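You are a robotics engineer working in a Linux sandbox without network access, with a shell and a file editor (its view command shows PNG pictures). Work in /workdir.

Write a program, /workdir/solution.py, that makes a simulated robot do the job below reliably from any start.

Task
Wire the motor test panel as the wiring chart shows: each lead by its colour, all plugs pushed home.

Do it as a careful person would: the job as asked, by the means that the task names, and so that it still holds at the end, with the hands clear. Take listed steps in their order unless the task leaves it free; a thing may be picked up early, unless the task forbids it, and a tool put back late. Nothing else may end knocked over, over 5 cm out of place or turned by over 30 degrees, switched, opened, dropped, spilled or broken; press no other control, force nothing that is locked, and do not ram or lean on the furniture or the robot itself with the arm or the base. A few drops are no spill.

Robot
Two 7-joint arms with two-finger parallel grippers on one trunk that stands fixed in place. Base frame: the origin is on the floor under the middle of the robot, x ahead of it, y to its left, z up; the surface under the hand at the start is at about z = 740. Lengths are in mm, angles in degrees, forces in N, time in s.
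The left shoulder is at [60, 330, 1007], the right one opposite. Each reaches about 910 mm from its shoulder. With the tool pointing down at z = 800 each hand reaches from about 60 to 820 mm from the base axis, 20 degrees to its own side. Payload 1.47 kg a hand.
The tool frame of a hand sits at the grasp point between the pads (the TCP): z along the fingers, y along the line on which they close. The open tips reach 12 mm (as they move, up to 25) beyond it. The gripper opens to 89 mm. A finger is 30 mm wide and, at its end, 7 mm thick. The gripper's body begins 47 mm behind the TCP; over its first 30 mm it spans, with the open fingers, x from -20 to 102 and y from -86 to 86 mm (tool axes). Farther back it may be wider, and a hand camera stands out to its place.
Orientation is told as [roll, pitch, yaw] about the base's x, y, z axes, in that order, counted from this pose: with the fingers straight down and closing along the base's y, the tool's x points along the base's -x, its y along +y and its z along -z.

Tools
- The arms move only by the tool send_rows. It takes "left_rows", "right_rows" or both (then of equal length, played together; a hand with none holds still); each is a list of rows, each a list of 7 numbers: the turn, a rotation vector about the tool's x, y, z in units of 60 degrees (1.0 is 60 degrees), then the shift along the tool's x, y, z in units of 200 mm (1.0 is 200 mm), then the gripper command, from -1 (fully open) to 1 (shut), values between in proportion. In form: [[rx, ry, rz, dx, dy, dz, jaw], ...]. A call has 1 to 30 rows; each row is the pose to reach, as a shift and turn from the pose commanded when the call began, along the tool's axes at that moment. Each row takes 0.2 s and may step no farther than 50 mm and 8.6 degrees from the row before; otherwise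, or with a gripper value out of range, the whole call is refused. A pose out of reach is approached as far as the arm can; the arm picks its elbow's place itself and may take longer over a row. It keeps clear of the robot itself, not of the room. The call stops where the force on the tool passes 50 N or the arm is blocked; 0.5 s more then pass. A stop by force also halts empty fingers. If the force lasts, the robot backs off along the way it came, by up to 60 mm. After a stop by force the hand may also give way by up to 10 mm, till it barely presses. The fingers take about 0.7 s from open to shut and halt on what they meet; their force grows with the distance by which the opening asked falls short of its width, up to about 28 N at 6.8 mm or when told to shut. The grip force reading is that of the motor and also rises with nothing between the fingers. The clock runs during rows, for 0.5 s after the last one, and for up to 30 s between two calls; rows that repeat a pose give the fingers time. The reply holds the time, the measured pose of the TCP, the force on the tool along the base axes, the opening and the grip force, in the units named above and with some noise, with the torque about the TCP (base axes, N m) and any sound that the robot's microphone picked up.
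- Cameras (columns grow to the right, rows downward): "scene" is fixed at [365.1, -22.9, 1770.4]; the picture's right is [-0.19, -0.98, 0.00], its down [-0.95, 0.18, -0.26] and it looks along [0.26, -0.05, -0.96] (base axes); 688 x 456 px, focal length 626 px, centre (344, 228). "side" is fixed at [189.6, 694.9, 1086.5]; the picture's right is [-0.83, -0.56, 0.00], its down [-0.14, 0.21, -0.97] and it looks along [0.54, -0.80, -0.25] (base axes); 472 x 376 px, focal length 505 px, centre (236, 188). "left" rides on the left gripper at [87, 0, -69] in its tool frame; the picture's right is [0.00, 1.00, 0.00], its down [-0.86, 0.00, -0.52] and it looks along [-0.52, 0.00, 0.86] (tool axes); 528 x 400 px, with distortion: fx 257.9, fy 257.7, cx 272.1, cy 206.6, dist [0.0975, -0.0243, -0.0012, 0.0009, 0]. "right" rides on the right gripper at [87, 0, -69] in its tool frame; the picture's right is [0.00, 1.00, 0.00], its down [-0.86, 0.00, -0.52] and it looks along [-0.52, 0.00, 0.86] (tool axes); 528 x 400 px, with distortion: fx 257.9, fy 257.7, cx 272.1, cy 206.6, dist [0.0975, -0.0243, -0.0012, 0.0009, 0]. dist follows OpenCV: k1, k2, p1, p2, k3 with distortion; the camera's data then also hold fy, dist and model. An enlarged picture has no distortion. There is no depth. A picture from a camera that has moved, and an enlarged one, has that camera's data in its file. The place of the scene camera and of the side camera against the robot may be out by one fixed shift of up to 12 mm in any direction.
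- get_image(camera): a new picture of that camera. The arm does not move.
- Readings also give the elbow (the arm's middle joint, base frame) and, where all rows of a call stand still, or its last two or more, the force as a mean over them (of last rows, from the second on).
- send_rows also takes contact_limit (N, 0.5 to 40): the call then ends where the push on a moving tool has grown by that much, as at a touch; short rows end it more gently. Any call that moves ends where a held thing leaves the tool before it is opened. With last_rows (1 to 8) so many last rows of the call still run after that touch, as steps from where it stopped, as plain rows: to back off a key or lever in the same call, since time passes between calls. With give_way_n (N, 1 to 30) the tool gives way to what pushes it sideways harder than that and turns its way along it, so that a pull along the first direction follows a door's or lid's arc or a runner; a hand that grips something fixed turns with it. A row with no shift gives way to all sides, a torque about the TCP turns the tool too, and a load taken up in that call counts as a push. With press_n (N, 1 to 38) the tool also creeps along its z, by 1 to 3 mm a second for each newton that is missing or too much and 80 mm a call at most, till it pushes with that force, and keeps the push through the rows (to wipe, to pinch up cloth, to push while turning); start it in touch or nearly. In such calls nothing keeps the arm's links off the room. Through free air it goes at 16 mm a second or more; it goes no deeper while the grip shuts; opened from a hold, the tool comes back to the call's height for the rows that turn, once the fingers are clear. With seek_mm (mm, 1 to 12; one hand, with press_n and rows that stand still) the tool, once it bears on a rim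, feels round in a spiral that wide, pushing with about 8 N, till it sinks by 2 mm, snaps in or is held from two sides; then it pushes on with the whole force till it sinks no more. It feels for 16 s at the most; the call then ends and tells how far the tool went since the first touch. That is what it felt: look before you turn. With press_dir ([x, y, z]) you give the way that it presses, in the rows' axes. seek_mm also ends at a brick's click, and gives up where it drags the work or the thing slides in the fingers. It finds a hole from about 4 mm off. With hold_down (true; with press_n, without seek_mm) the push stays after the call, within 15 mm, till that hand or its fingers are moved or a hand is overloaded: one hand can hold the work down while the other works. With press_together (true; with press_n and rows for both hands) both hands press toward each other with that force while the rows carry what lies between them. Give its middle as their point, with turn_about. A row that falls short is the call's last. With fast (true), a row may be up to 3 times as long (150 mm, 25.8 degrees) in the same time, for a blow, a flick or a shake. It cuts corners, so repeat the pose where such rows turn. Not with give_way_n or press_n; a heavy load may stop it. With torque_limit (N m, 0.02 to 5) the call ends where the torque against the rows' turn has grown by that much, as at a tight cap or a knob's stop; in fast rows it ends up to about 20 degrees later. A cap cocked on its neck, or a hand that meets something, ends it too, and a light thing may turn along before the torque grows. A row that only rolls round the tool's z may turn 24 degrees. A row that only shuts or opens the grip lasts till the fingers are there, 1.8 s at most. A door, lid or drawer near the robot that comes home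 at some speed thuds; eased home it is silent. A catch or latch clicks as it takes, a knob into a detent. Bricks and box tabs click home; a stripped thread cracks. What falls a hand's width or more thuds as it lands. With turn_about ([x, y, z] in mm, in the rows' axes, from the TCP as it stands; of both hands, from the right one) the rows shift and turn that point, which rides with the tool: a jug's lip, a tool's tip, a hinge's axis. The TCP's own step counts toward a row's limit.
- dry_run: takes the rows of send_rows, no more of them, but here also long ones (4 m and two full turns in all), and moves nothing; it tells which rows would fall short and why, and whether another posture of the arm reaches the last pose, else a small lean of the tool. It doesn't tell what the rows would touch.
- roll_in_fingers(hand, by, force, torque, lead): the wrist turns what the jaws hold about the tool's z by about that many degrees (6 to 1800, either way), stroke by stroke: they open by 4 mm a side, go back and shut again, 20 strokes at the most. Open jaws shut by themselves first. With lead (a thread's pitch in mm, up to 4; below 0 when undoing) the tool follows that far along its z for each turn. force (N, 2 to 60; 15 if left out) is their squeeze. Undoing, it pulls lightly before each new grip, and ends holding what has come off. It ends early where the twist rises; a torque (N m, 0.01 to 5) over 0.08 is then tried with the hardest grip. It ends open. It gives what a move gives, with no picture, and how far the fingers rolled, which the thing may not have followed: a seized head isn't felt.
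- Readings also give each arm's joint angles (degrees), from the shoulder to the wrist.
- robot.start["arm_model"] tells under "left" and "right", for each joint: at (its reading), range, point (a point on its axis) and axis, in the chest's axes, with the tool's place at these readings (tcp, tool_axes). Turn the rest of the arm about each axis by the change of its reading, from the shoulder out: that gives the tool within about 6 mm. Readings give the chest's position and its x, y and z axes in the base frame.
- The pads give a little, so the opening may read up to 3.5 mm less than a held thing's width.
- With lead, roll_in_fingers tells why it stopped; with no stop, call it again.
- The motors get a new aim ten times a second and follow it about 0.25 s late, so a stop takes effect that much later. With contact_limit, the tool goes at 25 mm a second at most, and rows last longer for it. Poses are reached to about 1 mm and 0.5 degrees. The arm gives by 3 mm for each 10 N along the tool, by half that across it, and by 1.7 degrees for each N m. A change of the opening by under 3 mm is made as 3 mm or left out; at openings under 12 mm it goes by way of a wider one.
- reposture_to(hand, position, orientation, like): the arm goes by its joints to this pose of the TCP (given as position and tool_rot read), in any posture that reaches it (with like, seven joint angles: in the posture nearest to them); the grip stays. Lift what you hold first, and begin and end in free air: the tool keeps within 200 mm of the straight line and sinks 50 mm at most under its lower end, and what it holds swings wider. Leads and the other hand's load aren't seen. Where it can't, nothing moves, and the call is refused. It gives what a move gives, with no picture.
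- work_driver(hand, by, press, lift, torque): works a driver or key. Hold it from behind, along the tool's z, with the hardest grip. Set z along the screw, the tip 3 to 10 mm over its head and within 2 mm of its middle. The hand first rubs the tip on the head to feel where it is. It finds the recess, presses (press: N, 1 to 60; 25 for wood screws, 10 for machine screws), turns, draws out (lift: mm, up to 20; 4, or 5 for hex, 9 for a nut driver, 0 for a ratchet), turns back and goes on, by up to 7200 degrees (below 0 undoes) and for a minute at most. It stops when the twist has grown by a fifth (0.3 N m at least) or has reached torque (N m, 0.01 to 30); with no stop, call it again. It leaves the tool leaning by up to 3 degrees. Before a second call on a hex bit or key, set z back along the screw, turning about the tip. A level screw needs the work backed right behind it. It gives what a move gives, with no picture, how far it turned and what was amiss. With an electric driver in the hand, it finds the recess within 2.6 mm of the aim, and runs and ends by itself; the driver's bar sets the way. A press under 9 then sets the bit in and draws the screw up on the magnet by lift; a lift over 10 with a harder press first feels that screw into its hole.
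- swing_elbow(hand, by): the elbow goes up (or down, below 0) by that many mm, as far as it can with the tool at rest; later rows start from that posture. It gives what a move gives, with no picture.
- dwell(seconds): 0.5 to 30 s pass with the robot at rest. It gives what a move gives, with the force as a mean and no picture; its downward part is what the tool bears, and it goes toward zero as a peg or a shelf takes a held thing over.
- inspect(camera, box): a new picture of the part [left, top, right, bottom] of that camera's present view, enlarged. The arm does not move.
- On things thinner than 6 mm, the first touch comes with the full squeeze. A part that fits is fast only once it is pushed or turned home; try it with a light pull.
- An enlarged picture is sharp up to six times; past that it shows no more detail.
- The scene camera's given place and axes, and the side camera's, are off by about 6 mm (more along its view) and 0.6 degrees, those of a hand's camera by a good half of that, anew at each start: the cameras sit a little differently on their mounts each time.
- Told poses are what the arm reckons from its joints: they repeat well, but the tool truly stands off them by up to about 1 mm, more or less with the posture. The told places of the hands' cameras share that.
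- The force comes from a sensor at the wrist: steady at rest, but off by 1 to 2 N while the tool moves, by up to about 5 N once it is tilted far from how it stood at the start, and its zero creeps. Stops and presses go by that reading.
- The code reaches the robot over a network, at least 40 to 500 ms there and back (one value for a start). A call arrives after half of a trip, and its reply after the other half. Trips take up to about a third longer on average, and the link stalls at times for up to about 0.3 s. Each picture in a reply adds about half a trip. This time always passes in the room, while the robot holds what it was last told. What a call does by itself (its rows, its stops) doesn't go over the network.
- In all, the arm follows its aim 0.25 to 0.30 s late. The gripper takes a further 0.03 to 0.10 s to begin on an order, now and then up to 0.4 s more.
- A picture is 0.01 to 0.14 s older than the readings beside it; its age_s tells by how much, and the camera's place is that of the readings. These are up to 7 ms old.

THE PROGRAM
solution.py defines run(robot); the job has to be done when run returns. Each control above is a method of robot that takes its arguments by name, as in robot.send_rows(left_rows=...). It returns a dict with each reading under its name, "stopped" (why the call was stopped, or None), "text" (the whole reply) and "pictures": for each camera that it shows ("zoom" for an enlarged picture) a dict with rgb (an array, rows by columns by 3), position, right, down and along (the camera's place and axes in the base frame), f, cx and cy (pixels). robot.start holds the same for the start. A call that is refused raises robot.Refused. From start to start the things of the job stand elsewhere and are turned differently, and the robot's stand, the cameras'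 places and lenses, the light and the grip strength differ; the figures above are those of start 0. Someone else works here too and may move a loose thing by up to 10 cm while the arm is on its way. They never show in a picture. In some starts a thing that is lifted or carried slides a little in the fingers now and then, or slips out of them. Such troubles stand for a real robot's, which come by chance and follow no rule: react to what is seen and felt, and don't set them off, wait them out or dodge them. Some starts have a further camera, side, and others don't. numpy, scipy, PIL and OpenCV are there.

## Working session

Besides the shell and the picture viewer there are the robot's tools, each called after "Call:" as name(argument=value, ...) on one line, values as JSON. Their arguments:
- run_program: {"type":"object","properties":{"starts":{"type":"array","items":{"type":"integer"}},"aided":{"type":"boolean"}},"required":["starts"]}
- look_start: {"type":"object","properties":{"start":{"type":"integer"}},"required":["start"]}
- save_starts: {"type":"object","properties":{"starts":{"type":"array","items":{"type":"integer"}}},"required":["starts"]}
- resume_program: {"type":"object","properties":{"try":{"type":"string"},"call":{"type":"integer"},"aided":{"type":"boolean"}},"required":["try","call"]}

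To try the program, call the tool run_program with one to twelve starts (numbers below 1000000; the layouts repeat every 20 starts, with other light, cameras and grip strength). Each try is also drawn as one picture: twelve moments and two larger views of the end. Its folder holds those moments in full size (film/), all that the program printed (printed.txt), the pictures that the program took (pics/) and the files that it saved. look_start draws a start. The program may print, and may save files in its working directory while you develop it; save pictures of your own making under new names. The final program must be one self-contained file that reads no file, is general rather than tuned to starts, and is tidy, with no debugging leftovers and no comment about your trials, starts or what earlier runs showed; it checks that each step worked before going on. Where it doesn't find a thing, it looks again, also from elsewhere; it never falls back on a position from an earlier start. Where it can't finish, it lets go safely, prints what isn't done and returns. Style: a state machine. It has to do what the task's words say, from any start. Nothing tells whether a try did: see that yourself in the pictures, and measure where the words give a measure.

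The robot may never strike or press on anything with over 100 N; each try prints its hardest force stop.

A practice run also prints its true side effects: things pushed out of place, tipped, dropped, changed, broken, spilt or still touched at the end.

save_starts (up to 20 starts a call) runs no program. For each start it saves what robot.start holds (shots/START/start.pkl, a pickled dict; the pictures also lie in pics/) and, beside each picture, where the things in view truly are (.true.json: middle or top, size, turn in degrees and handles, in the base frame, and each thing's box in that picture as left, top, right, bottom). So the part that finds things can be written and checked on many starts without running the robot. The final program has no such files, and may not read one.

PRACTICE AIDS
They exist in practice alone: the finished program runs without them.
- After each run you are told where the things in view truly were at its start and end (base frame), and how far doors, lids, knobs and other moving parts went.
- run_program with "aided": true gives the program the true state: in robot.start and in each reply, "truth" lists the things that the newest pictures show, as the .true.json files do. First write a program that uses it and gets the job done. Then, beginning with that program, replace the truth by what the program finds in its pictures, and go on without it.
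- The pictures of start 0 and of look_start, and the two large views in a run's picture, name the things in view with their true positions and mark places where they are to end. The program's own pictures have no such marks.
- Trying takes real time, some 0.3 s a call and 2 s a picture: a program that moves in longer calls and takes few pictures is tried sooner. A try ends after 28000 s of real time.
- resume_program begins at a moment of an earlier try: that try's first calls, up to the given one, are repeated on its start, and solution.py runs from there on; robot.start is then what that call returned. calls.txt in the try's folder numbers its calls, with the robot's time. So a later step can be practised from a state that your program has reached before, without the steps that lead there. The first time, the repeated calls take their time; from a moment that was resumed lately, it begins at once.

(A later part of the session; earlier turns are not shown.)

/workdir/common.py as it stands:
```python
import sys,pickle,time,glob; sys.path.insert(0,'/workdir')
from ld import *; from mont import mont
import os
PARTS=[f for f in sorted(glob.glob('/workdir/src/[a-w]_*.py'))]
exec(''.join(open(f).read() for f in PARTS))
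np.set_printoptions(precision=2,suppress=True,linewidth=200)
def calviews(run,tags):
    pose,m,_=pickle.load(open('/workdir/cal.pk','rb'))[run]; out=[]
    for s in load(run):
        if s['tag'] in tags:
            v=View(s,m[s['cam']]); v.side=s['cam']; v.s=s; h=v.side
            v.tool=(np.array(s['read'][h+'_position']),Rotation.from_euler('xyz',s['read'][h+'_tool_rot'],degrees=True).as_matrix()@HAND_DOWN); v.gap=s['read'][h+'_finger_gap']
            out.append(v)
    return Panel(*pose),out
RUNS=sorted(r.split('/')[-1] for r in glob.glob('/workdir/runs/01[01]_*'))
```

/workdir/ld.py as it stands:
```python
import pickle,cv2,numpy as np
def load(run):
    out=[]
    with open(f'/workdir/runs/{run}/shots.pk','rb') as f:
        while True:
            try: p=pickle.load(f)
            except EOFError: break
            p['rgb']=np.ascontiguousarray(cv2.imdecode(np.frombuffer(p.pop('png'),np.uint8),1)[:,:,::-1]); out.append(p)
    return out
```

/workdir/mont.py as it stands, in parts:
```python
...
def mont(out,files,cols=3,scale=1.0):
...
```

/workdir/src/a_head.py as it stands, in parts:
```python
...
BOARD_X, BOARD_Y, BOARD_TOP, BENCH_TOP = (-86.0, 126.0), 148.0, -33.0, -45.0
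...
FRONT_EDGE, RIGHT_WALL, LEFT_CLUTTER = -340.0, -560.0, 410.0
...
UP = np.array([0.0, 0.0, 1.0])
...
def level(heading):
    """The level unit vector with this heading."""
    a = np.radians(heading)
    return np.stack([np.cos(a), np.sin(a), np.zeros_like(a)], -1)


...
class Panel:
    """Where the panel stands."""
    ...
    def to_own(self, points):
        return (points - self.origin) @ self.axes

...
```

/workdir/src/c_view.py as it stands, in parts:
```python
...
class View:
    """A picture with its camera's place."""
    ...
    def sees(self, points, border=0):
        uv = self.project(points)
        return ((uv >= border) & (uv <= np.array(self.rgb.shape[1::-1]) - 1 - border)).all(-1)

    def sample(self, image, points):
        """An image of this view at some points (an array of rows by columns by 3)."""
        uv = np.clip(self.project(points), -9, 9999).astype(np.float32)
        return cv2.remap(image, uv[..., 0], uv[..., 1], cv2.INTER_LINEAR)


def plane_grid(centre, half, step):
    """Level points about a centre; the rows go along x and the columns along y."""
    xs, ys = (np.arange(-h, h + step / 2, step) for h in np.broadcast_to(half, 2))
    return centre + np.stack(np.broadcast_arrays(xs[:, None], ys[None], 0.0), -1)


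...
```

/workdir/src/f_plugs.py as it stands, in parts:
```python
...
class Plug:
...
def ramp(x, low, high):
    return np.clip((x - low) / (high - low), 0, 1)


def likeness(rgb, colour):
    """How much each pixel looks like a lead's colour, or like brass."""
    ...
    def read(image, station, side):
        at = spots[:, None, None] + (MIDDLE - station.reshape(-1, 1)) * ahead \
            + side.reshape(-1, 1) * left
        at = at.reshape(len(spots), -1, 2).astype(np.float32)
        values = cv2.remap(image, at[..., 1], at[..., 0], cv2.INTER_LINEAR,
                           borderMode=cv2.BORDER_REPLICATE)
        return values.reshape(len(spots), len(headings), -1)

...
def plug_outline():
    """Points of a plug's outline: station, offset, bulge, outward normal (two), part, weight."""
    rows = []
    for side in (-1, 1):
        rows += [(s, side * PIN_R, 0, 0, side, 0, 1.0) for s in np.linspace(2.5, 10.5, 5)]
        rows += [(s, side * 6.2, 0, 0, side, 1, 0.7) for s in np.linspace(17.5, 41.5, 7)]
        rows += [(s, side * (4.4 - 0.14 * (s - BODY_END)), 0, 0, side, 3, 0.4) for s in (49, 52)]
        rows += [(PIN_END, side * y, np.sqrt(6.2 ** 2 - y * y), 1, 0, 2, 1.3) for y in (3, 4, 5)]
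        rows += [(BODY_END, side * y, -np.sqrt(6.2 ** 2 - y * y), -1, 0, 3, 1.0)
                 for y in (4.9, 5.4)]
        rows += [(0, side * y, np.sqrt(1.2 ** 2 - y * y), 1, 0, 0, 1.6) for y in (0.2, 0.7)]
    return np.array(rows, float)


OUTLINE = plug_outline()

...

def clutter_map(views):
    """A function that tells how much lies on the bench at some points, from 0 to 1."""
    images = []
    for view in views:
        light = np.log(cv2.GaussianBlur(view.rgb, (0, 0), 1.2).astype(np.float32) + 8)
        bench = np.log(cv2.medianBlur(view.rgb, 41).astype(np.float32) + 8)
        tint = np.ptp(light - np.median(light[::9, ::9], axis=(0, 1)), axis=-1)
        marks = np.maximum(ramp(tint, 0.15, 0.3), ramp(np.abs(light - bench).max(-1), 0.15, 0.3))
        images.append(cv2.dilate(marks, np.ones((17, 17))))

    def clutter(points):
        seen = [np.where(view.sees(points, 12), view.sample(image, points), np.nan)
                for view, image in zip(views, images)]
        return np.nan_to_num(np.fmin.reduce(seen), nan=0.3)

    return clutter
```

```bash
cd /workdir && cat src/x_collect.py; python3 - <<'E'
from common import *
print(RUNS)
S=load(RUNS[0]); print([(s['n'],s['tag'],s['cam'],s['rgb'].shape) for s in S])
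E
cat c4.py | head -40
```

```text
def run(robot):
    robot=Spy(robot); link=Link(robot)
    L,Rr=Arm(link,'left'),Arm(link,'right'); L.other,Rr.other=Rr,L
    T={}
    for t in robot.start['truth']: T.setdefault(t['name'],[]).append(t['centre'])
    eyes={a.side:Eye(a) for a in(L,Rr)}
    panel=find_panel([View(p) for p in robot.start['pictures'].values()])[0]; print(panel.pose)
    room=Room(panel); L.park(room); Rr.park(room)
    corners=panel.to_base([[x,y,0] for x in(-65,65) for y in(-128,128)])
    for arm in(L,Rr):
        sg=arm.sign
        for hs,sl,d in[((60,90,120),(0,10),270),((-60,-90,-120),(0,10),270),((150,180,210),(50,40),300),((0,30,-30),(-25,-15),270),((120,90),(45,35),300)]:
            t=_tm.time(); ok=arm.look_at(room,panel.origin,d,[sg*h for h in hs],sl); print(arm.side,hs,sl,ok,round(_tm.time()-t,1))
            if ok: robot.tag='panel'; eyes[arm.side].shoot(corners)
        for k,(tg,hs) in enumerate([([-80,sg*230,-39],range(0,360,30)),([-130,sg*200,-39],None)]):
            if hs is None:
                h0=heading_of(arm.pose[1][:,0]); hs=[h0+90,h0-90]
            ok=arm.look_at(room,panel.to_base(tg),330-k*60,hs,(k*20,10)); print('wide',ok)
            if not ok: continue
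            robot.tag='wide'; v=eyes[arm.side].shoot()
            for t in robot.truth:
                if t['name'].endswith('plug') and v.sees(t['centre'],20) and sg*(t['centre'][1]-panel.origin[1])>0:
                    robot.tag='plug'; SPY_EXTRA['t']=t
                    eyes[arm.side].shoot(np.array(t['centre'])+[[45,45,0],[-45,-45,0],[45,-45,0],[-45,45,0]])
        arm.park(room)
['010_start0', '010_start8', '011_start1', '011_start13', '011_start17', '011_start19', '011_start23', '011_start44', '011_start7', '011_start9']
[(1, '', 'left', (400, 528, 3)), (2, '', 'right', (400, 528, 3)), (7, 'panel', 'left', (399, 528, 3)), (10, 'panel', 'left', (399, 528, 3)), (12, 'panel', 'left', (399, 528, 3)), (15, 'panel', 'left', (399, 528, 3)), (18, 'panel', 'left', (399, 528, 3)), (20, 'wide', 'left', (399, 528, 3)), (21, 'plug', 'left', (399, 528, 3)), (22, 'plug', 'left', (399, 528, 3)), (23, 'plug', 'left', (399, 528, 3)), (24, 'plug', 'left', (399, 528, 3)), (26, 'wide', 'left', (399, 528, 3)), (27, 'plug', 'left', (399, 528, 3)), (28, 'plug', 'left', (399, 528, 3)), (29, 'plug', 'left', (399, 528, 3)), (30, 'plug', 'left', (399, 528, 3)), (34, 'panel', 'right', (399, 528, 3)), (37, 'panel', 'right', (399, 528, 3)), (39, 'panel', 'right', (399, 528, 3)), (41, 'panel', 'right', (399, 528, 3)), (44, 'panel', 'right', (399, 528, 3)), (46, 'wide', 'right', (399, 528, 3)), (47, 'plug', 'right', (399, 528, 3)), (48, 'plug', 'right', (399, 528, 3)), (49, 'plug', 'right', (399, 528, 3)), (50, 'plug', 'right', (399, 528, 3)), (51, 'plug', 'right', (399, 528, 3)), (52, 'plug', 'right', (399, 528, 3)), (55, 'wide', 'right', (399, 528, 3)), (56, 'plug', 'right', (399, 528, 3)), (57, 'plug', 'right', (399, 528, 3)), (58, 'plug', 'right', (399, 528, 3)), (59, 'plug', 'right', (399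, 528, 3)), (60, 'plug', 'right', (399, 528, 3)), (61, 'plug', 'right', (399, 528, 3))]
exec(open('common.py').read())
import collections
rng=np.random.default_rng(0); E=collections.defaultdict(list); ims=[]; T=0;n=0
def draw(v,p,im=None):
    im=v.rgb[:,:,::-1].copy() if im is None else im
    for u in v.project(outline_points(v,p.tip[None],p.axis[None])[0][0]): cv2.circle(im,tuple((u*16).astype(int)),16,(255,0,255),-1,cv2.LINE_AA,4)
    cv2.putText(im,'%.2f'%p.score,(5,25),0,0.8,(0,255,255),2); return im
for run in RUNS:
    panel,V=calviews(run,('plug',))
    for v in V:
        t=v.s['extra']['t']; c=t['name'].split()[0]
        F=[]
        for k in range(2):
            a=level(t['yaw']-90+rng.normal(0,5)); g=Plug(c,np.array(t['centre'],float)+a*27+[*rng.normal(0,2,2),0],a); g.tip[2]=panel.bench+6
            t0=time.time(); F.append(fit_lying(g,[v])); T+=time.time()-t0; n+=1
        p=F[0]; a=level(t['yaw']-90); d=p.at(26.5)-t['centre']
        e=[d@a,d@np.cross(UP,a),d[2],wrap(heading_of(p.axis)-t['yaw']+90),np.degrees(p.axis[2]),np.linalg.norm(F[0].tip-F[1].tip),p.score]
        E[c].append(e)
        if p.score<0.6 or e[5]>1.2 or abs(e[3])>3: ims.append(draw(v,p)); cv2.putText(ims[-1],'%.1f %.1f'%(e[5],e[3]),(5,55),0,0.8,(0,255,255),2)
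for c in E: print(c,len(E[c]),np.median(E[c],0),np.percentile(np.abs(E[c]),80,axis=0))
print(T/n,len(ims)); mont('v/m.png',ims[:30],6,0.6)
```

```bash
cd /workdir && python3 - <<'E'
import re
s=open('src/f_plugs.py').read()
s=s.replace('''def clutter_map(views):''','''def crossings(view, panel):
    """For each pair of colours (upper, lower): how many mm² of the one lie across the other."""
    reach = (view.place[2] - panel.bench) / -view.axes[2, 2]
    grid = plane_grid(view.place + view.axes[:, 2] * reach + UP * 4, 340, 1.0)
    own = panel.to_own(grid)
    free = view.sees(grid, 2) & (own[..., 0] > FRONT_EDGE) \\
        & (np.abs(own[..., 1] - (LEFT_CLUTTER + RIGHT_WALL) / 2) < (LEFT_CLUTTER - RIGHT_WALL) / 2)
    off_board = (own[..., 0] < BOARD_X[0] - 3) | (np.abs(own[..., 1]) > BOARD_Y + 3)
    likes = np.array([view.sample(likeness(view.rgb, colour), grid) for colour in WIRING])
    black = list(WIRING).index("black")
    likes[black] = ramp(cv2.morphologyEx(likes[black], cv2.MORPH_TOPHAT, np.ones((21, 21))), 0.4, 1.2)
    likes[black] *= 1 - np.delete(likes, black, 0).max(0)
    masks = {colour: cv2.morphologyEx((free & off_board & (likes.argmax(0) == k) & (likes[k] > 0.55))
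                                      .astype(np.uint8), cv2.MORPH_OPEN, np.ones((2, 2)))
             for k, colour in enumerate(WIRING)}
    bridged = dict.fromkeys(WIRING, 0)
    for way in level(np.arange(0.0, 180.0, 15.0))[:, :2]:
        long, short = (cv2.line(np.zeros((2 * n + 1, 2 * n + 1), np.uint8),
                                *(tuple(int(v) for v in np.round(n + s * n * way)) for s in (-1, 1)), 1)
                       for n in (13, 4))
        for colour, mask in masks.items():
            along = cv2.morphologyEx(mask, cv2.MORPH_OPEN, short)
            bridged[colour] |= cv2.morphologyEx(along, cv2.MORPH_CLOSE, long)
    DEV_MASKS[:] = [masks, bridged]  # DEV
    return {(upper, lower): int((masks[upper] & bridged[lower]).sum())
            for upper in WIRING for lower in WIRING if upper != lower}


DEV_MASKS = []  # DEV


def clutter_map(views):''')
s=s.replace('''    return np.array(rows, float)


OUTLINE''','''    outline = np.array(rows, float)
    outline[:, :2] += outline[:, 3:5] * [0.45, -0.25]  # blur eats into the edges
    return outline


OUTLINE''')
open('src/f_plugs.py','w').write(s)
E
cat > t9.py <<'E'
from common import *
ims=[]
COL=dict(red=(0,0,255),blue=(255,80,0),black=(150,150,150),yellow=(0,255,255),green=(0,200,0))
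for run in RUNS:
    panel,V=calviews(run,('wide',))
    for v in V:
        c={k:n for k,n in crossings(v,panel).items() if n}
        print(run,v.side,c)
        if v is V[0] or v is V[2]:
          if c:
            m,b=DEV_MASKS; im=np.zeros((*m['red'].shape,3),np.uint8)
            for k in m: im[m[k]>0]=COL[k]
            for (u,l) in c: im[(m[u]&b[l])>0]=(255,0,255)
            im=im[::-1,::-1][110:-150,120:-120].copy(); cv2.putText(im,run,(5,20),0,0.7,(255,255,255),1); ims.append(im)
mont('v/m.png',ims[:12],4,0.9)
E
python3 t9.py
```

```text
010_start0 left {('black', 'yellow'): 2, ('yellow', 'black'): 90}
010_start0 left {('black', 'yellow'): 20, ('yellow', 'black'): 108}
010_start0 right {('red', 'black'): 37, ('black', 'red'): 7, ('black', 'blue'): 2}
010_start0 right {('red', 'black'): 27, ('black', 'red'): 10, ('black', 'blue'): 3}
010_start8 left {}
010_start8 left {('yellow', 'black'): 1}
010_start8 right {('red', 'blue'): 19, ('red', 'black'): 130, ('blue', 'red'): 20, ('blue', 'black'): 573, ('black', 'red'): 148, ('black', 'blue'): 5, ('yellow', 'red'): 3}
010_start8 right {('red', 'blue'): 27, ('red', 'black'): 110, ('blue', 'red'): 15, ('blue', 'black'): 504, ('blue', 'green'): 1, ('black', 'red'): 144, ('black', 'blue'): 54, ('yellow', 'red'): 6}
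011_start1 left {('black', 'yellow'): 25, ('yellow', 'black'): 134}
011_start1 left {('black', 'yellow'): 63, ('yellow', 'black'): 117}
011_start1 right {('red', 'black'): 37, ('red', 'green'): 8, ('blue', 'black'): 745, ('blue', 'green'): 21, ('black', 'red'): 18, ('black', 'blue'): 141, ('black', 'green'): 7, ('green', 'red'): 38, ('green', 'blue'): 54, ('green', 'black'): 98}
011_start1 right {('red', 'black'): 122, ('blue', 'black'): 105, ('blue', 'green'): 27, ('black', 'red'): 31, ('black', 'blue'): 4, ('black', 'yellow'): 102, ('black', 'green'): 11, ('yellow', 'black'): 44, ('green', 'red'): 62, ('green', 'black'): 116}
011_start13 left {('yellow', 'black'): 21}
011_start13 left {('black', 'yellow'): 4, ('yellow', 'black'): 2}
011_start13 right {('black', 'blue'): 2}
011_start13 right {('blue', 'black'): 1, ('black', 'red'): 20, ('black', 'blue'): 29, ('yellow', 'green'): 2}
011_start17 left {('black', 'yellow'): 84, ('yellow', 'black'): 69}
011_start17 left {('black', 'yellow'): 2}
011_start17 right {('black', 'blue'): 13}
011_start17 right {('blue', 'black'): 35, ('black', 'blue'): 11}
011_start19 left {('yellow', 'black'): 2}
011_start19 left {('black', 'yellow'): 4, ('yellow', 'black'): 9}
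011_start19 right {('blue', 'black'): 3, ('black', 'blue'): 3}
011_start19 right {('black', 'green'): 2, ('yellow', 'green'): 5, ('green', 'black'): 2}
011_start23 left {('black', 'yellow'): 3, ('yellow', 'black'): 2}
011_start23 left {('black', 'yellow'): 8, ('yellow', 'black'): 25}
011_start23 right {('blue', 'black'): 4, ('black', 'red'): 1, ('black', 'green'): 1, ('green', 'red'): 20, ('green', 'black'): 1}
011_start23 right {('black', 'blue'): 14}
011_start44 left {('black', 'yellow'): 828, ('yellow', 'black'): 448}
011_start44 left {}
011_start44 right {('red', 'green'): 11, ('blue', 'black'): 93, ('black', 'blue'): 1, ('green', 'red'): 14}
011_start44 right {('red', 'green'): 16, ('black', 'red'): 54, ('black', 'green'): 1, ('green', 'red'): 36}
011_start7 left {}
011_start7 left {('blue', 'black'): 6, ('black', 'blue'): 22, ('black', 'yellow'): 3, ('yellow', 'black'): 11}
011_start7 right {('red', 'black'): 10, ('blue', 'black'): 2, ('green', 'red'): 13, ('green', 'black'): 2}
011_start7 right {('red', 'black'): 48, ('blue', 'black'): 6, ('black', 'red'): 5, ('black', 'blue'): 15, ('black', 'green'): 14, ('green', 'red'): 19, ('green', 'black'): 42}
011_start9 left {('black', 'yellow'): 4, ('yellow', 'black'): 32}
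011_start9 left {('black', 'yellow'): 8, ('yellow', 'black'): 32}
011_start9 right {('black', 'red'): 1}
011_start9 right {('red', 'blue'): 1, ('red', 'black'): 10, ('blue', 'black'): 6, ('black', 'red'): 13, ('black', 'blue'): 4, ('yellow', 'black'): 2}
```

View /workdir/v/m.png

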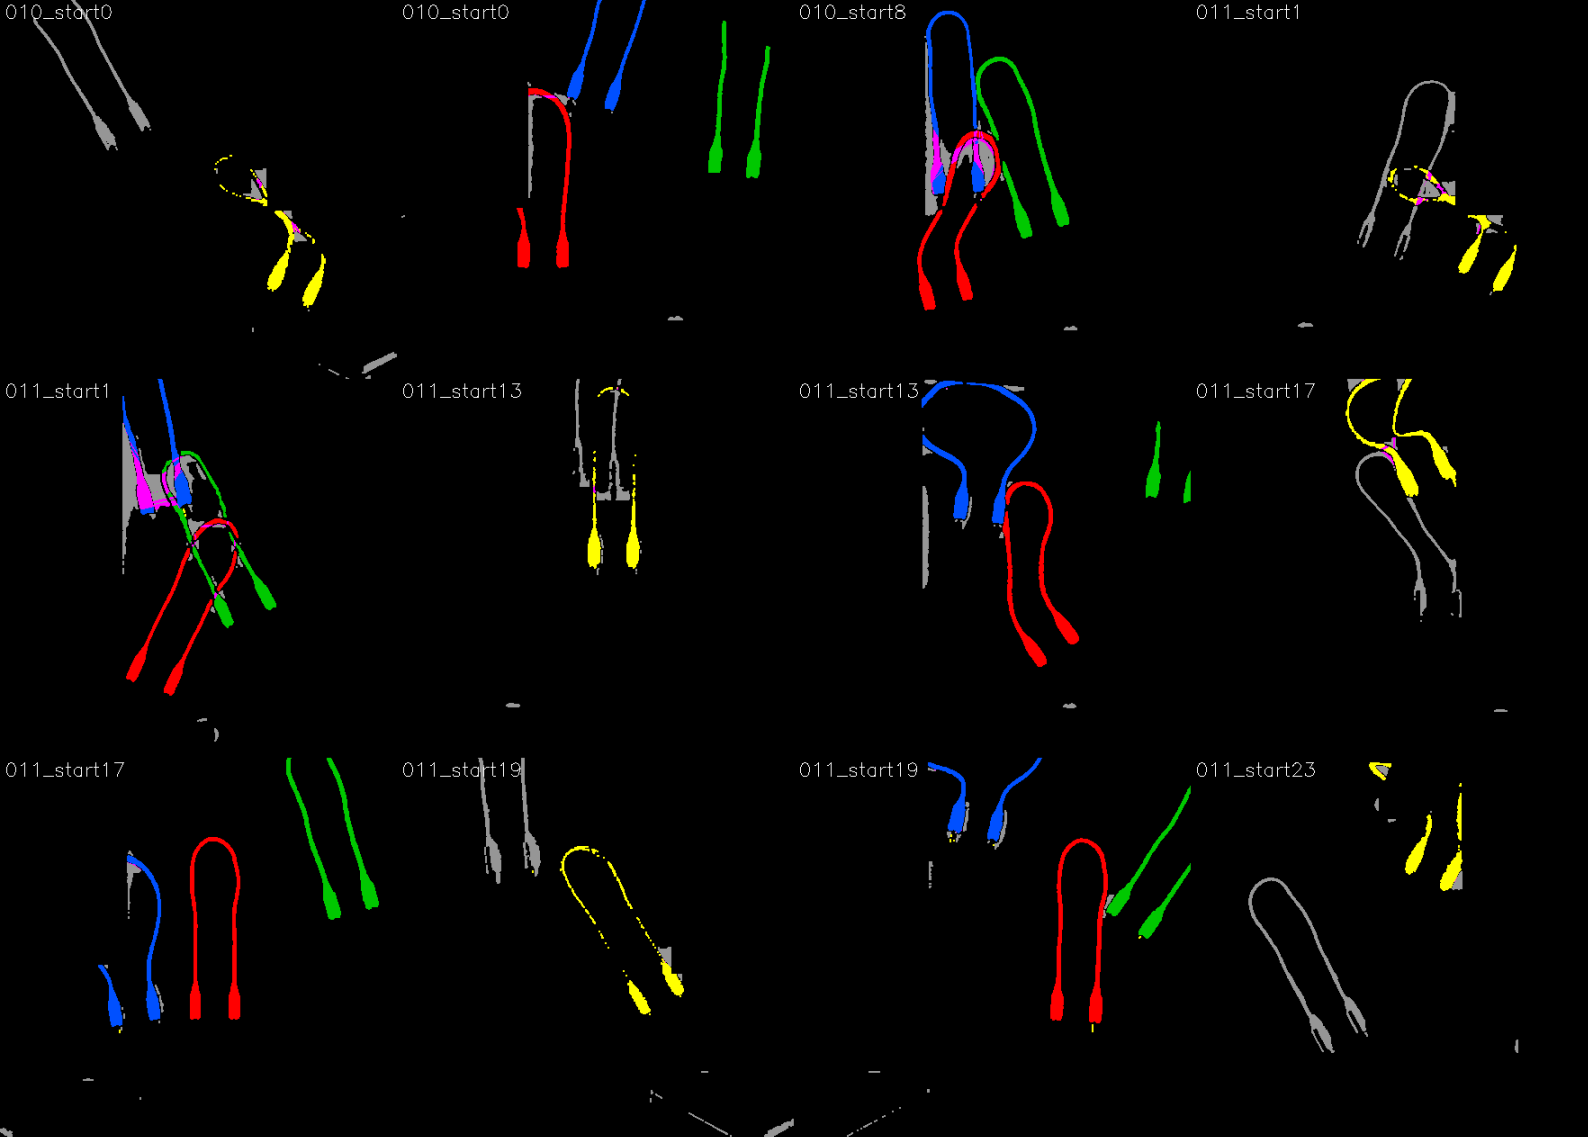

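```bash
cd /workdir && python3 - <<'E'
s=open('src/f_plugs.py').read()
a=s.index('def crossings'); b=s.index('def clutter_map')
s=s[:a]+'''def leads_over(view, panel, colour):
    """How many mm² of each other lead lie across a lead on the bench, hiding its cord."""
    reach = (view.place[2] - panel.bench) / -view.axes[2, 2]
    grid = plane_grid(view.place + view.axes[:, 2] * reach + UP * 4, 340, 1.0)
    own, seen = panel.to_own(grid), view.sees(grid, 2)
    bench = seen & ((own[..., 0] < BOARD_X[0] - 3) | (np.abs(own[..., 1]) > BOARD_Y + 3))
    likes = np.array([view.sample(likeness(view.rgb, name), grid) for name in WIRING])
    black = list(WIRING).index("black")
    likes[black] = 0.6 * ramp(likes[black] - np.median(likes[black][bench]), 0.5, 1.1)
    masks = {name: cv2.morphologyEx(np.uint8(bench & (likes.argmax(0) == k) & (likes[k] > 0.5)),
                                    cv2.MORPH_OPEN, np.ones((3, 3)))
             for k, name in enumerate(WIRING)}
    own_mask, bridged = np.uint8(bench & (likes[list(WIRING).index(colour)] > 0.5)), 0
    for way in level(np.arange(0.0, 180.0, 15.0))[:, :2]:
        short, long = (cv2.line(np.zeros((2 * n + 1, 2 * n + 1), np.uint8),
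                                *(np.int32(np.round(n + s * n * way)).tolist() for s in (-1, 1)), 1)
                       for n in (5, 13))
        along = cv2.morphologyEx(own_mask, cv2.MORPH_OPEN, short)
        bridged |= cv2.morphologyEx(along, cv2.MORPH_CLOSE, long)
    return {name: int((mask & bridged & (1 - own_mask)).sum())
            for name, mask in masks.items() if name != colour}


'''+s[b:]
open('src/f_plugs.py','w').write(s)
s=open('common.py').read()
s+='''
import re
def runcal(run):
    t=[l for l in open(f'/workdir/runs/{run}/printed.txt') if l.startswith('   panel')][0]
    a=re.findall(r'array\\(\\[(.*?)\\]\\)',t)
    return Panel(*map(float,re.search(r'\\[(.*?)\\]',t)[1].split())),{s:np.array([float(x) for x in m.split(',')]) for s,m in zip(('left','right'),a)}
def stitch(four,M):
    size=np.array([1056,800]); focal=2.08*258; centre=2*np.array([271.6,206.1]); canvas=np.zeros((800,1056,3),np.uint8)
    for s in four:
        view=View(s,M[s['cam']]); scale=focal/view.focal[0]
        cv2.warpAffine(view.rgb,np.column_stack([np.eye(2)*scale,centre-scale*view.centre]),canvas.shape[1::-1],canvas,borderMode=cv2.BORDER_TRANSPARENT)
    view.rgb,view.focal,view.centre=canvas,np.full(2,focal),centre; view.n=four[0]['n']; view.side=four[0]['cam']
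    return view
'''
open('common.py','w').write(s)
E
cat > t9.py <<'E'
from common import *
ims=[]
for r in (0,1,7,9):
    run=f'013_start{r}'; panel,M=runcal(run); S=[s for s in load(run) if s['tag']=='SURVEY'][-8:]
    for v in (stitch(S[:4],M),stitch(S[4:],M)):
        t=time.time(); print(run,v.side,{(u,c):n for c in WIRING if c!='black' for u,n in leads_over(v,panel,c).items() if n},round(time.time()-t,1))
        ims.append(v.rgb[:,:,::-1])
for run in RUNS:
    panel,V=calviews(run,('wide',))
    print(run,[{(u[:3],c[:3]):n for c in WIRING if c!='black' for u,n in leads_over(v,panel,c).items() if n} for v in V])
mont('v/m.png',[ims[2],ims[3],ims[4],ims[7]],2,0.7)
E
python3 t9.py
```

```text
013_start0 right {('black', 'green'): 14} 1.4
013_start0 left {('black', 'red'): 1} 1.3
013_start1 right {('black', 'red'): 4, ('green', 'red'): 38, ('black', 'blue'): 15, ('red', 'green'): 15, ('blue', 'green'): 12, ('black', 'green'): 8} 1.2
013_start1 left {('black', 'red'): 4, ('black', 'yellow'): 14} 1.2
013_start7 right {('black', 'red'): 8, ('green', 'red'): 8, ('black', 'green'): 12, ('yellow', 'green'): 4} 1.2
013_start7 left {('black', 'blue'): 10, ('black', 'yellow'): 2} 1.2
013_start9 right {('red', 'blue'): 5, ('black', 'blue'): 2, ('black', 'green'): 4} 1.3
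013_start9 left {('black', 'yellow'): 17} 1.3
010_start0 [{}, {}, {('bla', 'red'): 13}, {('bla', 'red'): 4, ('bla', 'gre'): 49}]
010_start8 [{}, {}, {('blu', 'red'): 4, ('bla', 'red'): 24, ('red', 'blu'): 26, ('bla', 'blu'): 7}, {('blu', 'red'): 2, ('bla', 'red'): 48, ('red', 'blu'): 32, ('bla', 'blu'): 49, ('bla', 'yel'): 13, ('blu', 'gre'): 1, ('bla', 'gre'): 1}]
011_start1 [{('bla', 'red'): 13, ('bla', 'yel'): 7}, {('bla', 'yel'): 7}, {('gre', 'red'): 18, ('bla', 'blu'): 49, ('gre', 'blu'): 63, ('red', 'gre'): 8, ('blu', 'gre'): 1}, {('bla', 'red'): 23, ('gre', 'red'): 36, ('bla', 'blu'): 1, ('bla', 'gre'): 3}]
011_start13 [{}, {}, {}, {('bla', 'blu'): 46, ('yel', 'gre'): 4}]
011_start17 [{('bla', 'yel'): 50}, {('bla', 'yel'): 3}, {('bla', 'blu'): 12}, {('bla', 'gre'): 9}]
011_start19 [{}, {('bla', 'red'): 2}, {('bla', 'blu'): 5}, {('bla', 'gre'): 2}]
011_start23 [{('bla', 'red'): 12, ('bla', 'yel'): 3}, {('bla', 'blu'): 30, ('bla', 'yel'): 4}, {('red', 'gre'): 1}, {('bla', 'red'): 3, ('bla', 'blu'): 2}]
011_start44 [{('bla', 'yel'): 21}, {}, {('gre', 'red'): 3, ('bla', 'blu'): 6, ('red', 'gre'): 13}, {('gre', 'red'): 36, ('red', 'gre'): 17}]
011_start7 [{('bla', 'red'): 87}, {('bla', 'blu'): 106}, {('gre', 'red'): 4}, {('bla', 'red'): 1, ('gre', 'red'): 2, ('red', 'gre'): 8, ('bla', 'gre'): 11}]
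011_start9 [{}, {}, {('bla', 'blu'): 2}, {('bla', 'red'): 18, ('red', 'blu'): 5, ('bla', 'blu'): 21}]
```

View /workdir/v/m.png

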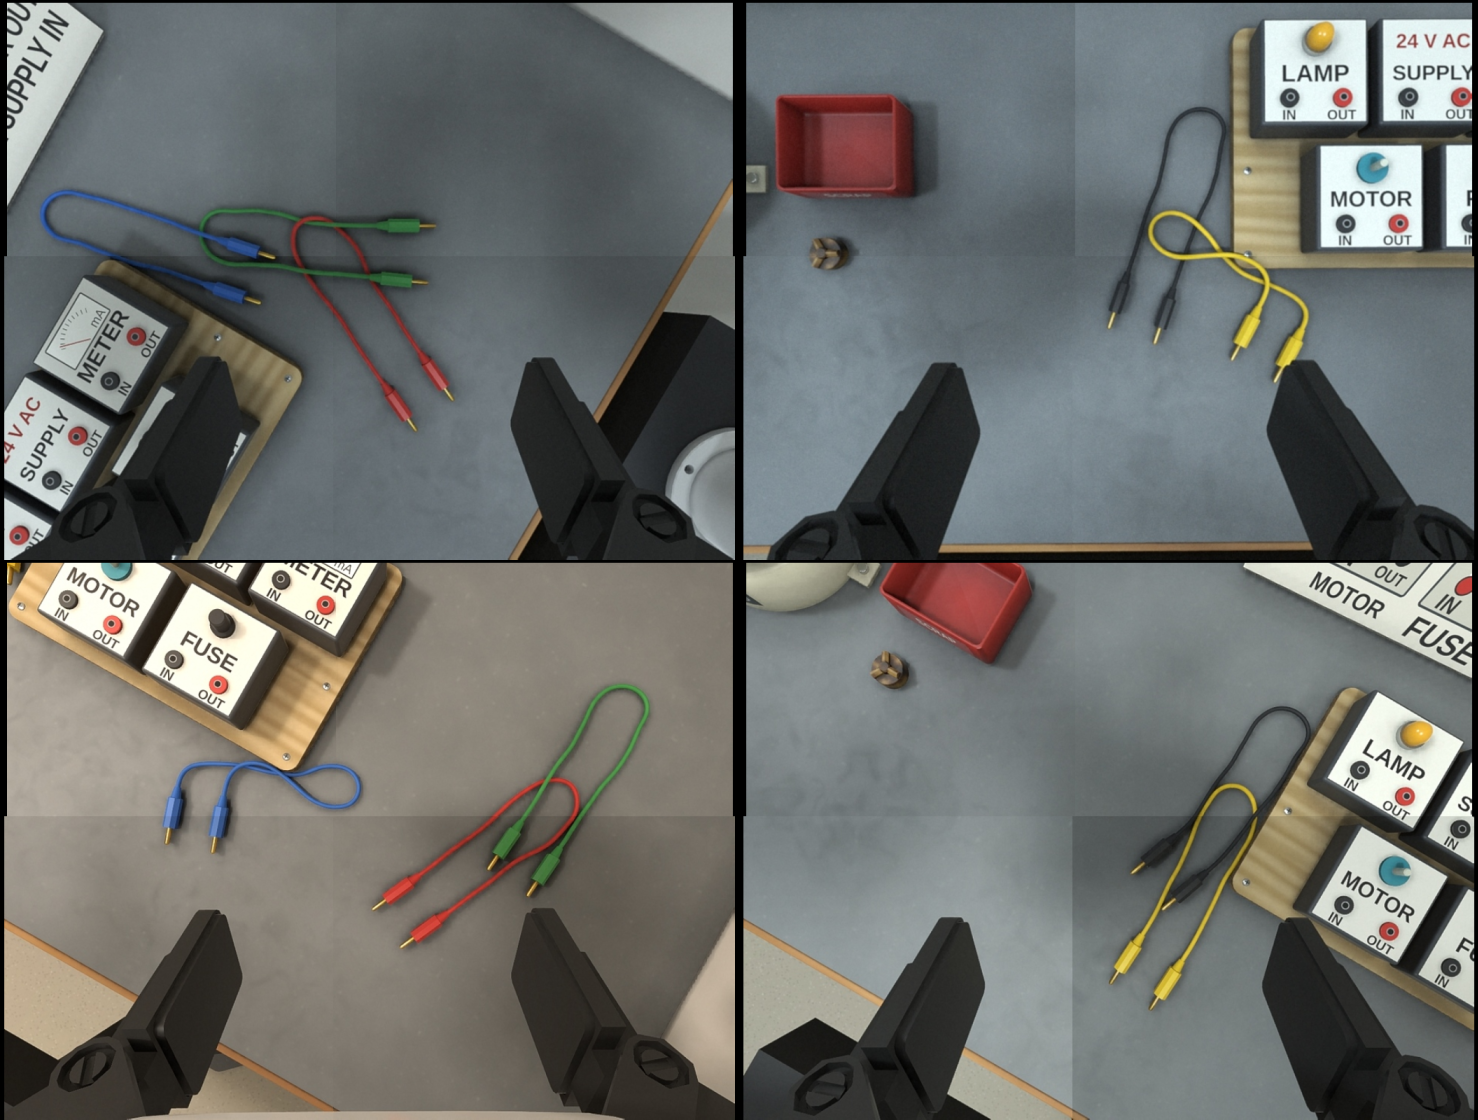

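```bash
cd /workdir; grep -h -B1 -A1 REFUSED runs/013_start*/log.txt | cut -c1-330 | head -30; grep -h "stopped" runs/013_start*/log.txt | grep -v contact_limit | cut -c1-60,200-420 | head; grep -h -o "like_err [0-9]*" runs/013_start*/log.txt | sort | uniq -c | sort -k3 -n | tail -4; python3 -c "
import pickle;m=pickle.load(open('shots/0/start.pkl','rb'));print(m['arm_model']['left']['range'],m['arm_model']['right']['range'])"; cat p1.py | head -30
```

```text
3 t=3.6 repo r [430.2, -183.4, 1063.3] [1.5, 1.4, -16.9] F[  N', 'stops so far: 1', 'stopped (right hand): the arm was blocked; the commanded pose is now the measured one']
4 t=5.5 repo r [424.5, -203.2, 1064.6] [1.5, 2.0, -22.8] F[  N', 'stops so far: 2', 'stopped (right hand): the arm was blocked; the commanded pose is now the measured one']
5 t=6.8 repo r [408.4, -241.1, 1067.5] [1.4, 2.1, -35.3] F[  N', 'stops so far: 3', 'stopped (right hand): the arm was blocked (forearm on something outside); the commanded pose is now the measur']
44 t=54.6 repo r [530.8, -216.7, 819.9] [-1.1, 54.0, -24.6] 39 N', 'hardest press of base, trunk or arm so far: 34 N', 'stops so far: 4', 'stopped (right hand): the arm was blocked; the commanded pose is now the measured one']
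45 t=56.0 repo r [537.5, -238.4, 914.6] [0.6, 41.7, -25.4] F68 N', 'hardest press of base, trunk or arm so far: 38 N', 'stops so far: 5', 'stopped (right hand): the arm was blocked; the commanded pose is now the measured one']
46 t=57.1 repo r [535.0, -239.8, 921.3] [0.4, 40.8, -26.0] F31 N', 'hardest press of base, trunk or arm so far: 38 N', 'stops so far: 6', 'stopped (right hand): the arm was blocked (forearm on something outside); the commanded pose is now the measur']
47 t=58.4 repo r [532.5, -258.2, 959.2] [0.2, 34.9, -28.2] F0 N', 'hardest press of base, trunk or arm so far: 38 N', 'stops so far: 7', 'stopped (right hand): the arm was blocked; the commanded pose is now the measured one']
      1 like_err 21
      1 like_err 34
      1 like_err 42
      1 like_err 81
[[-175.0, 175.0], [-116.0, 118.0], [-175.0, 175.0], [-3.0, 181.0], [-175.0, 175.0], [-95.0, 178.0], [-175.0, 175.0]] [[-175.0, 175.0], [-116.0, 118.0], [-175.0, 175.0], [-3.0, 181.0], [-175.0, 175.0], [-95.0, 178.0], [-175.0, 175.0]]
exec(open('common.py').read())
import json
class FakeRobot: pass
def setup(k):
    st=pickle.load(open(f'shots/{k}/start.pkl','rb')); r=FakeRobot(); r.start=st; link=Link(r)
    L,Rr=Arm(link,'left'),Arm(link,'right'); L.other,Rr.other=Rr,L
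    panel=find_panel([View(p) for p in st['pictures'].values()])[0]
    panel=Panel(round((panel.pose[0]-540)/50)*50+540,round((panel.pose[1]-20)/50)*50+20,785,0)
    T={}
    for f in glob.glob(f'shots/{k}/pics/*.true.json'):
        j=json.load(open(f)); j=j if isinstance(j,list) else j.get('things',j)
        for t in j:
            if t['name'].endswith('plug'): T[tuple(t['centre'])]=t
    return [L,Rr],panel,list(T.values())
if __name__=='__main__':
  for k in map(int,sys.argv[1:]):
    arms,panel,T=setup(k); print('start',k,panel.pose); filled=[]
    for c,socks in WIRING.items():
        for t,so in zip([t for t in T if t['name'].startswith(c)],socks):
            room=Room(panel,filled); a=level(t['yaw']-90); plug=Plug(c,np.array(t['centre'])+a*26.5,a)
            t0=time.time(); pl=plan_insertion(arms,room,plug,so); t1=time.time()
            s=f'  {c:6} {so:10} {plug.middle[:2].round()} h{heading_of(a):.0f}: '
            if pl: s+=f'{pl.arm.side} a{pl.grasp.angle} c{pl.way.cost:.1f} ->h{heading_of(pl.way.axes[-1][:,1])+90:.0f} zmax {pl.way.places[:,2].max():.0f}'
            s+=f' ({t1-t0:.1f}s)'
            if not pl or pl.way.cost>6:
                pl=plan_laying(arms,room,plug,so,None,lambda g:np.zeros(g.shape[:-1]),[Grasp(90,MIDDLE,f) for f in(False,True)])
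                s+=' LAY '+(f'{pl.arm.side} c{pl.way.cost:.1f} at {pl.place.middle[:2].round()} h{heading_of(pl.place.axis):.0f}' if pl else 'NONE')+f' ({time.time()-t1:.1f}s)'
            print(s,flush=True); filled.append(so)
```

```bash
cd /workdir && ls && cat mk.sh && wc -l src/*.py && ls runs | tail -30
```

```text
b1.py
b2.py
b3.py
b4.py
c1.py
c2.py
c3.py
c4.py
cal.pk
common.py
e1.py
e2.py
e3.py
e4.py
e5.py
ld.py
lib0.py
mk.sh
mont.py
p1.py
pics
runs
shots
solution.py
src
start0
t1.py
t2.py
t3.out
t3.py
t4.py
t5.py
t6.py
t7.py
t8.py
t9.py
v
cd /workdir; cat src/[a-c]_*.py src/d_*.py src/[e-w]_*.py src/dev.py > solution.py; python3 -c "import solution"
  110 src/a_head.py
  373 src/b_motion.py
   84 src/c_view.py
   37 src/d_panel.py
   42 src/dev.py
   92 src/e_survey.py
  234 src/f_plugs.py
  272 src/g_plan.py
  395 src/h_job.py
   25 src/x_collect.py
   27 src/x_seat.py
   18 src/x_settle.py
 1709 total
002_start0
003_start0
004_start0
005_start0
006_start0
007_start0
008_start0
009_start0
010_start0
010_start8
011_start1
011_start13
011_start17
011_start19
011_start23
011_start44
011_start7
011_start9
012_start8
013_start0
013_start1
013_start7
013_start9
014_start7
```

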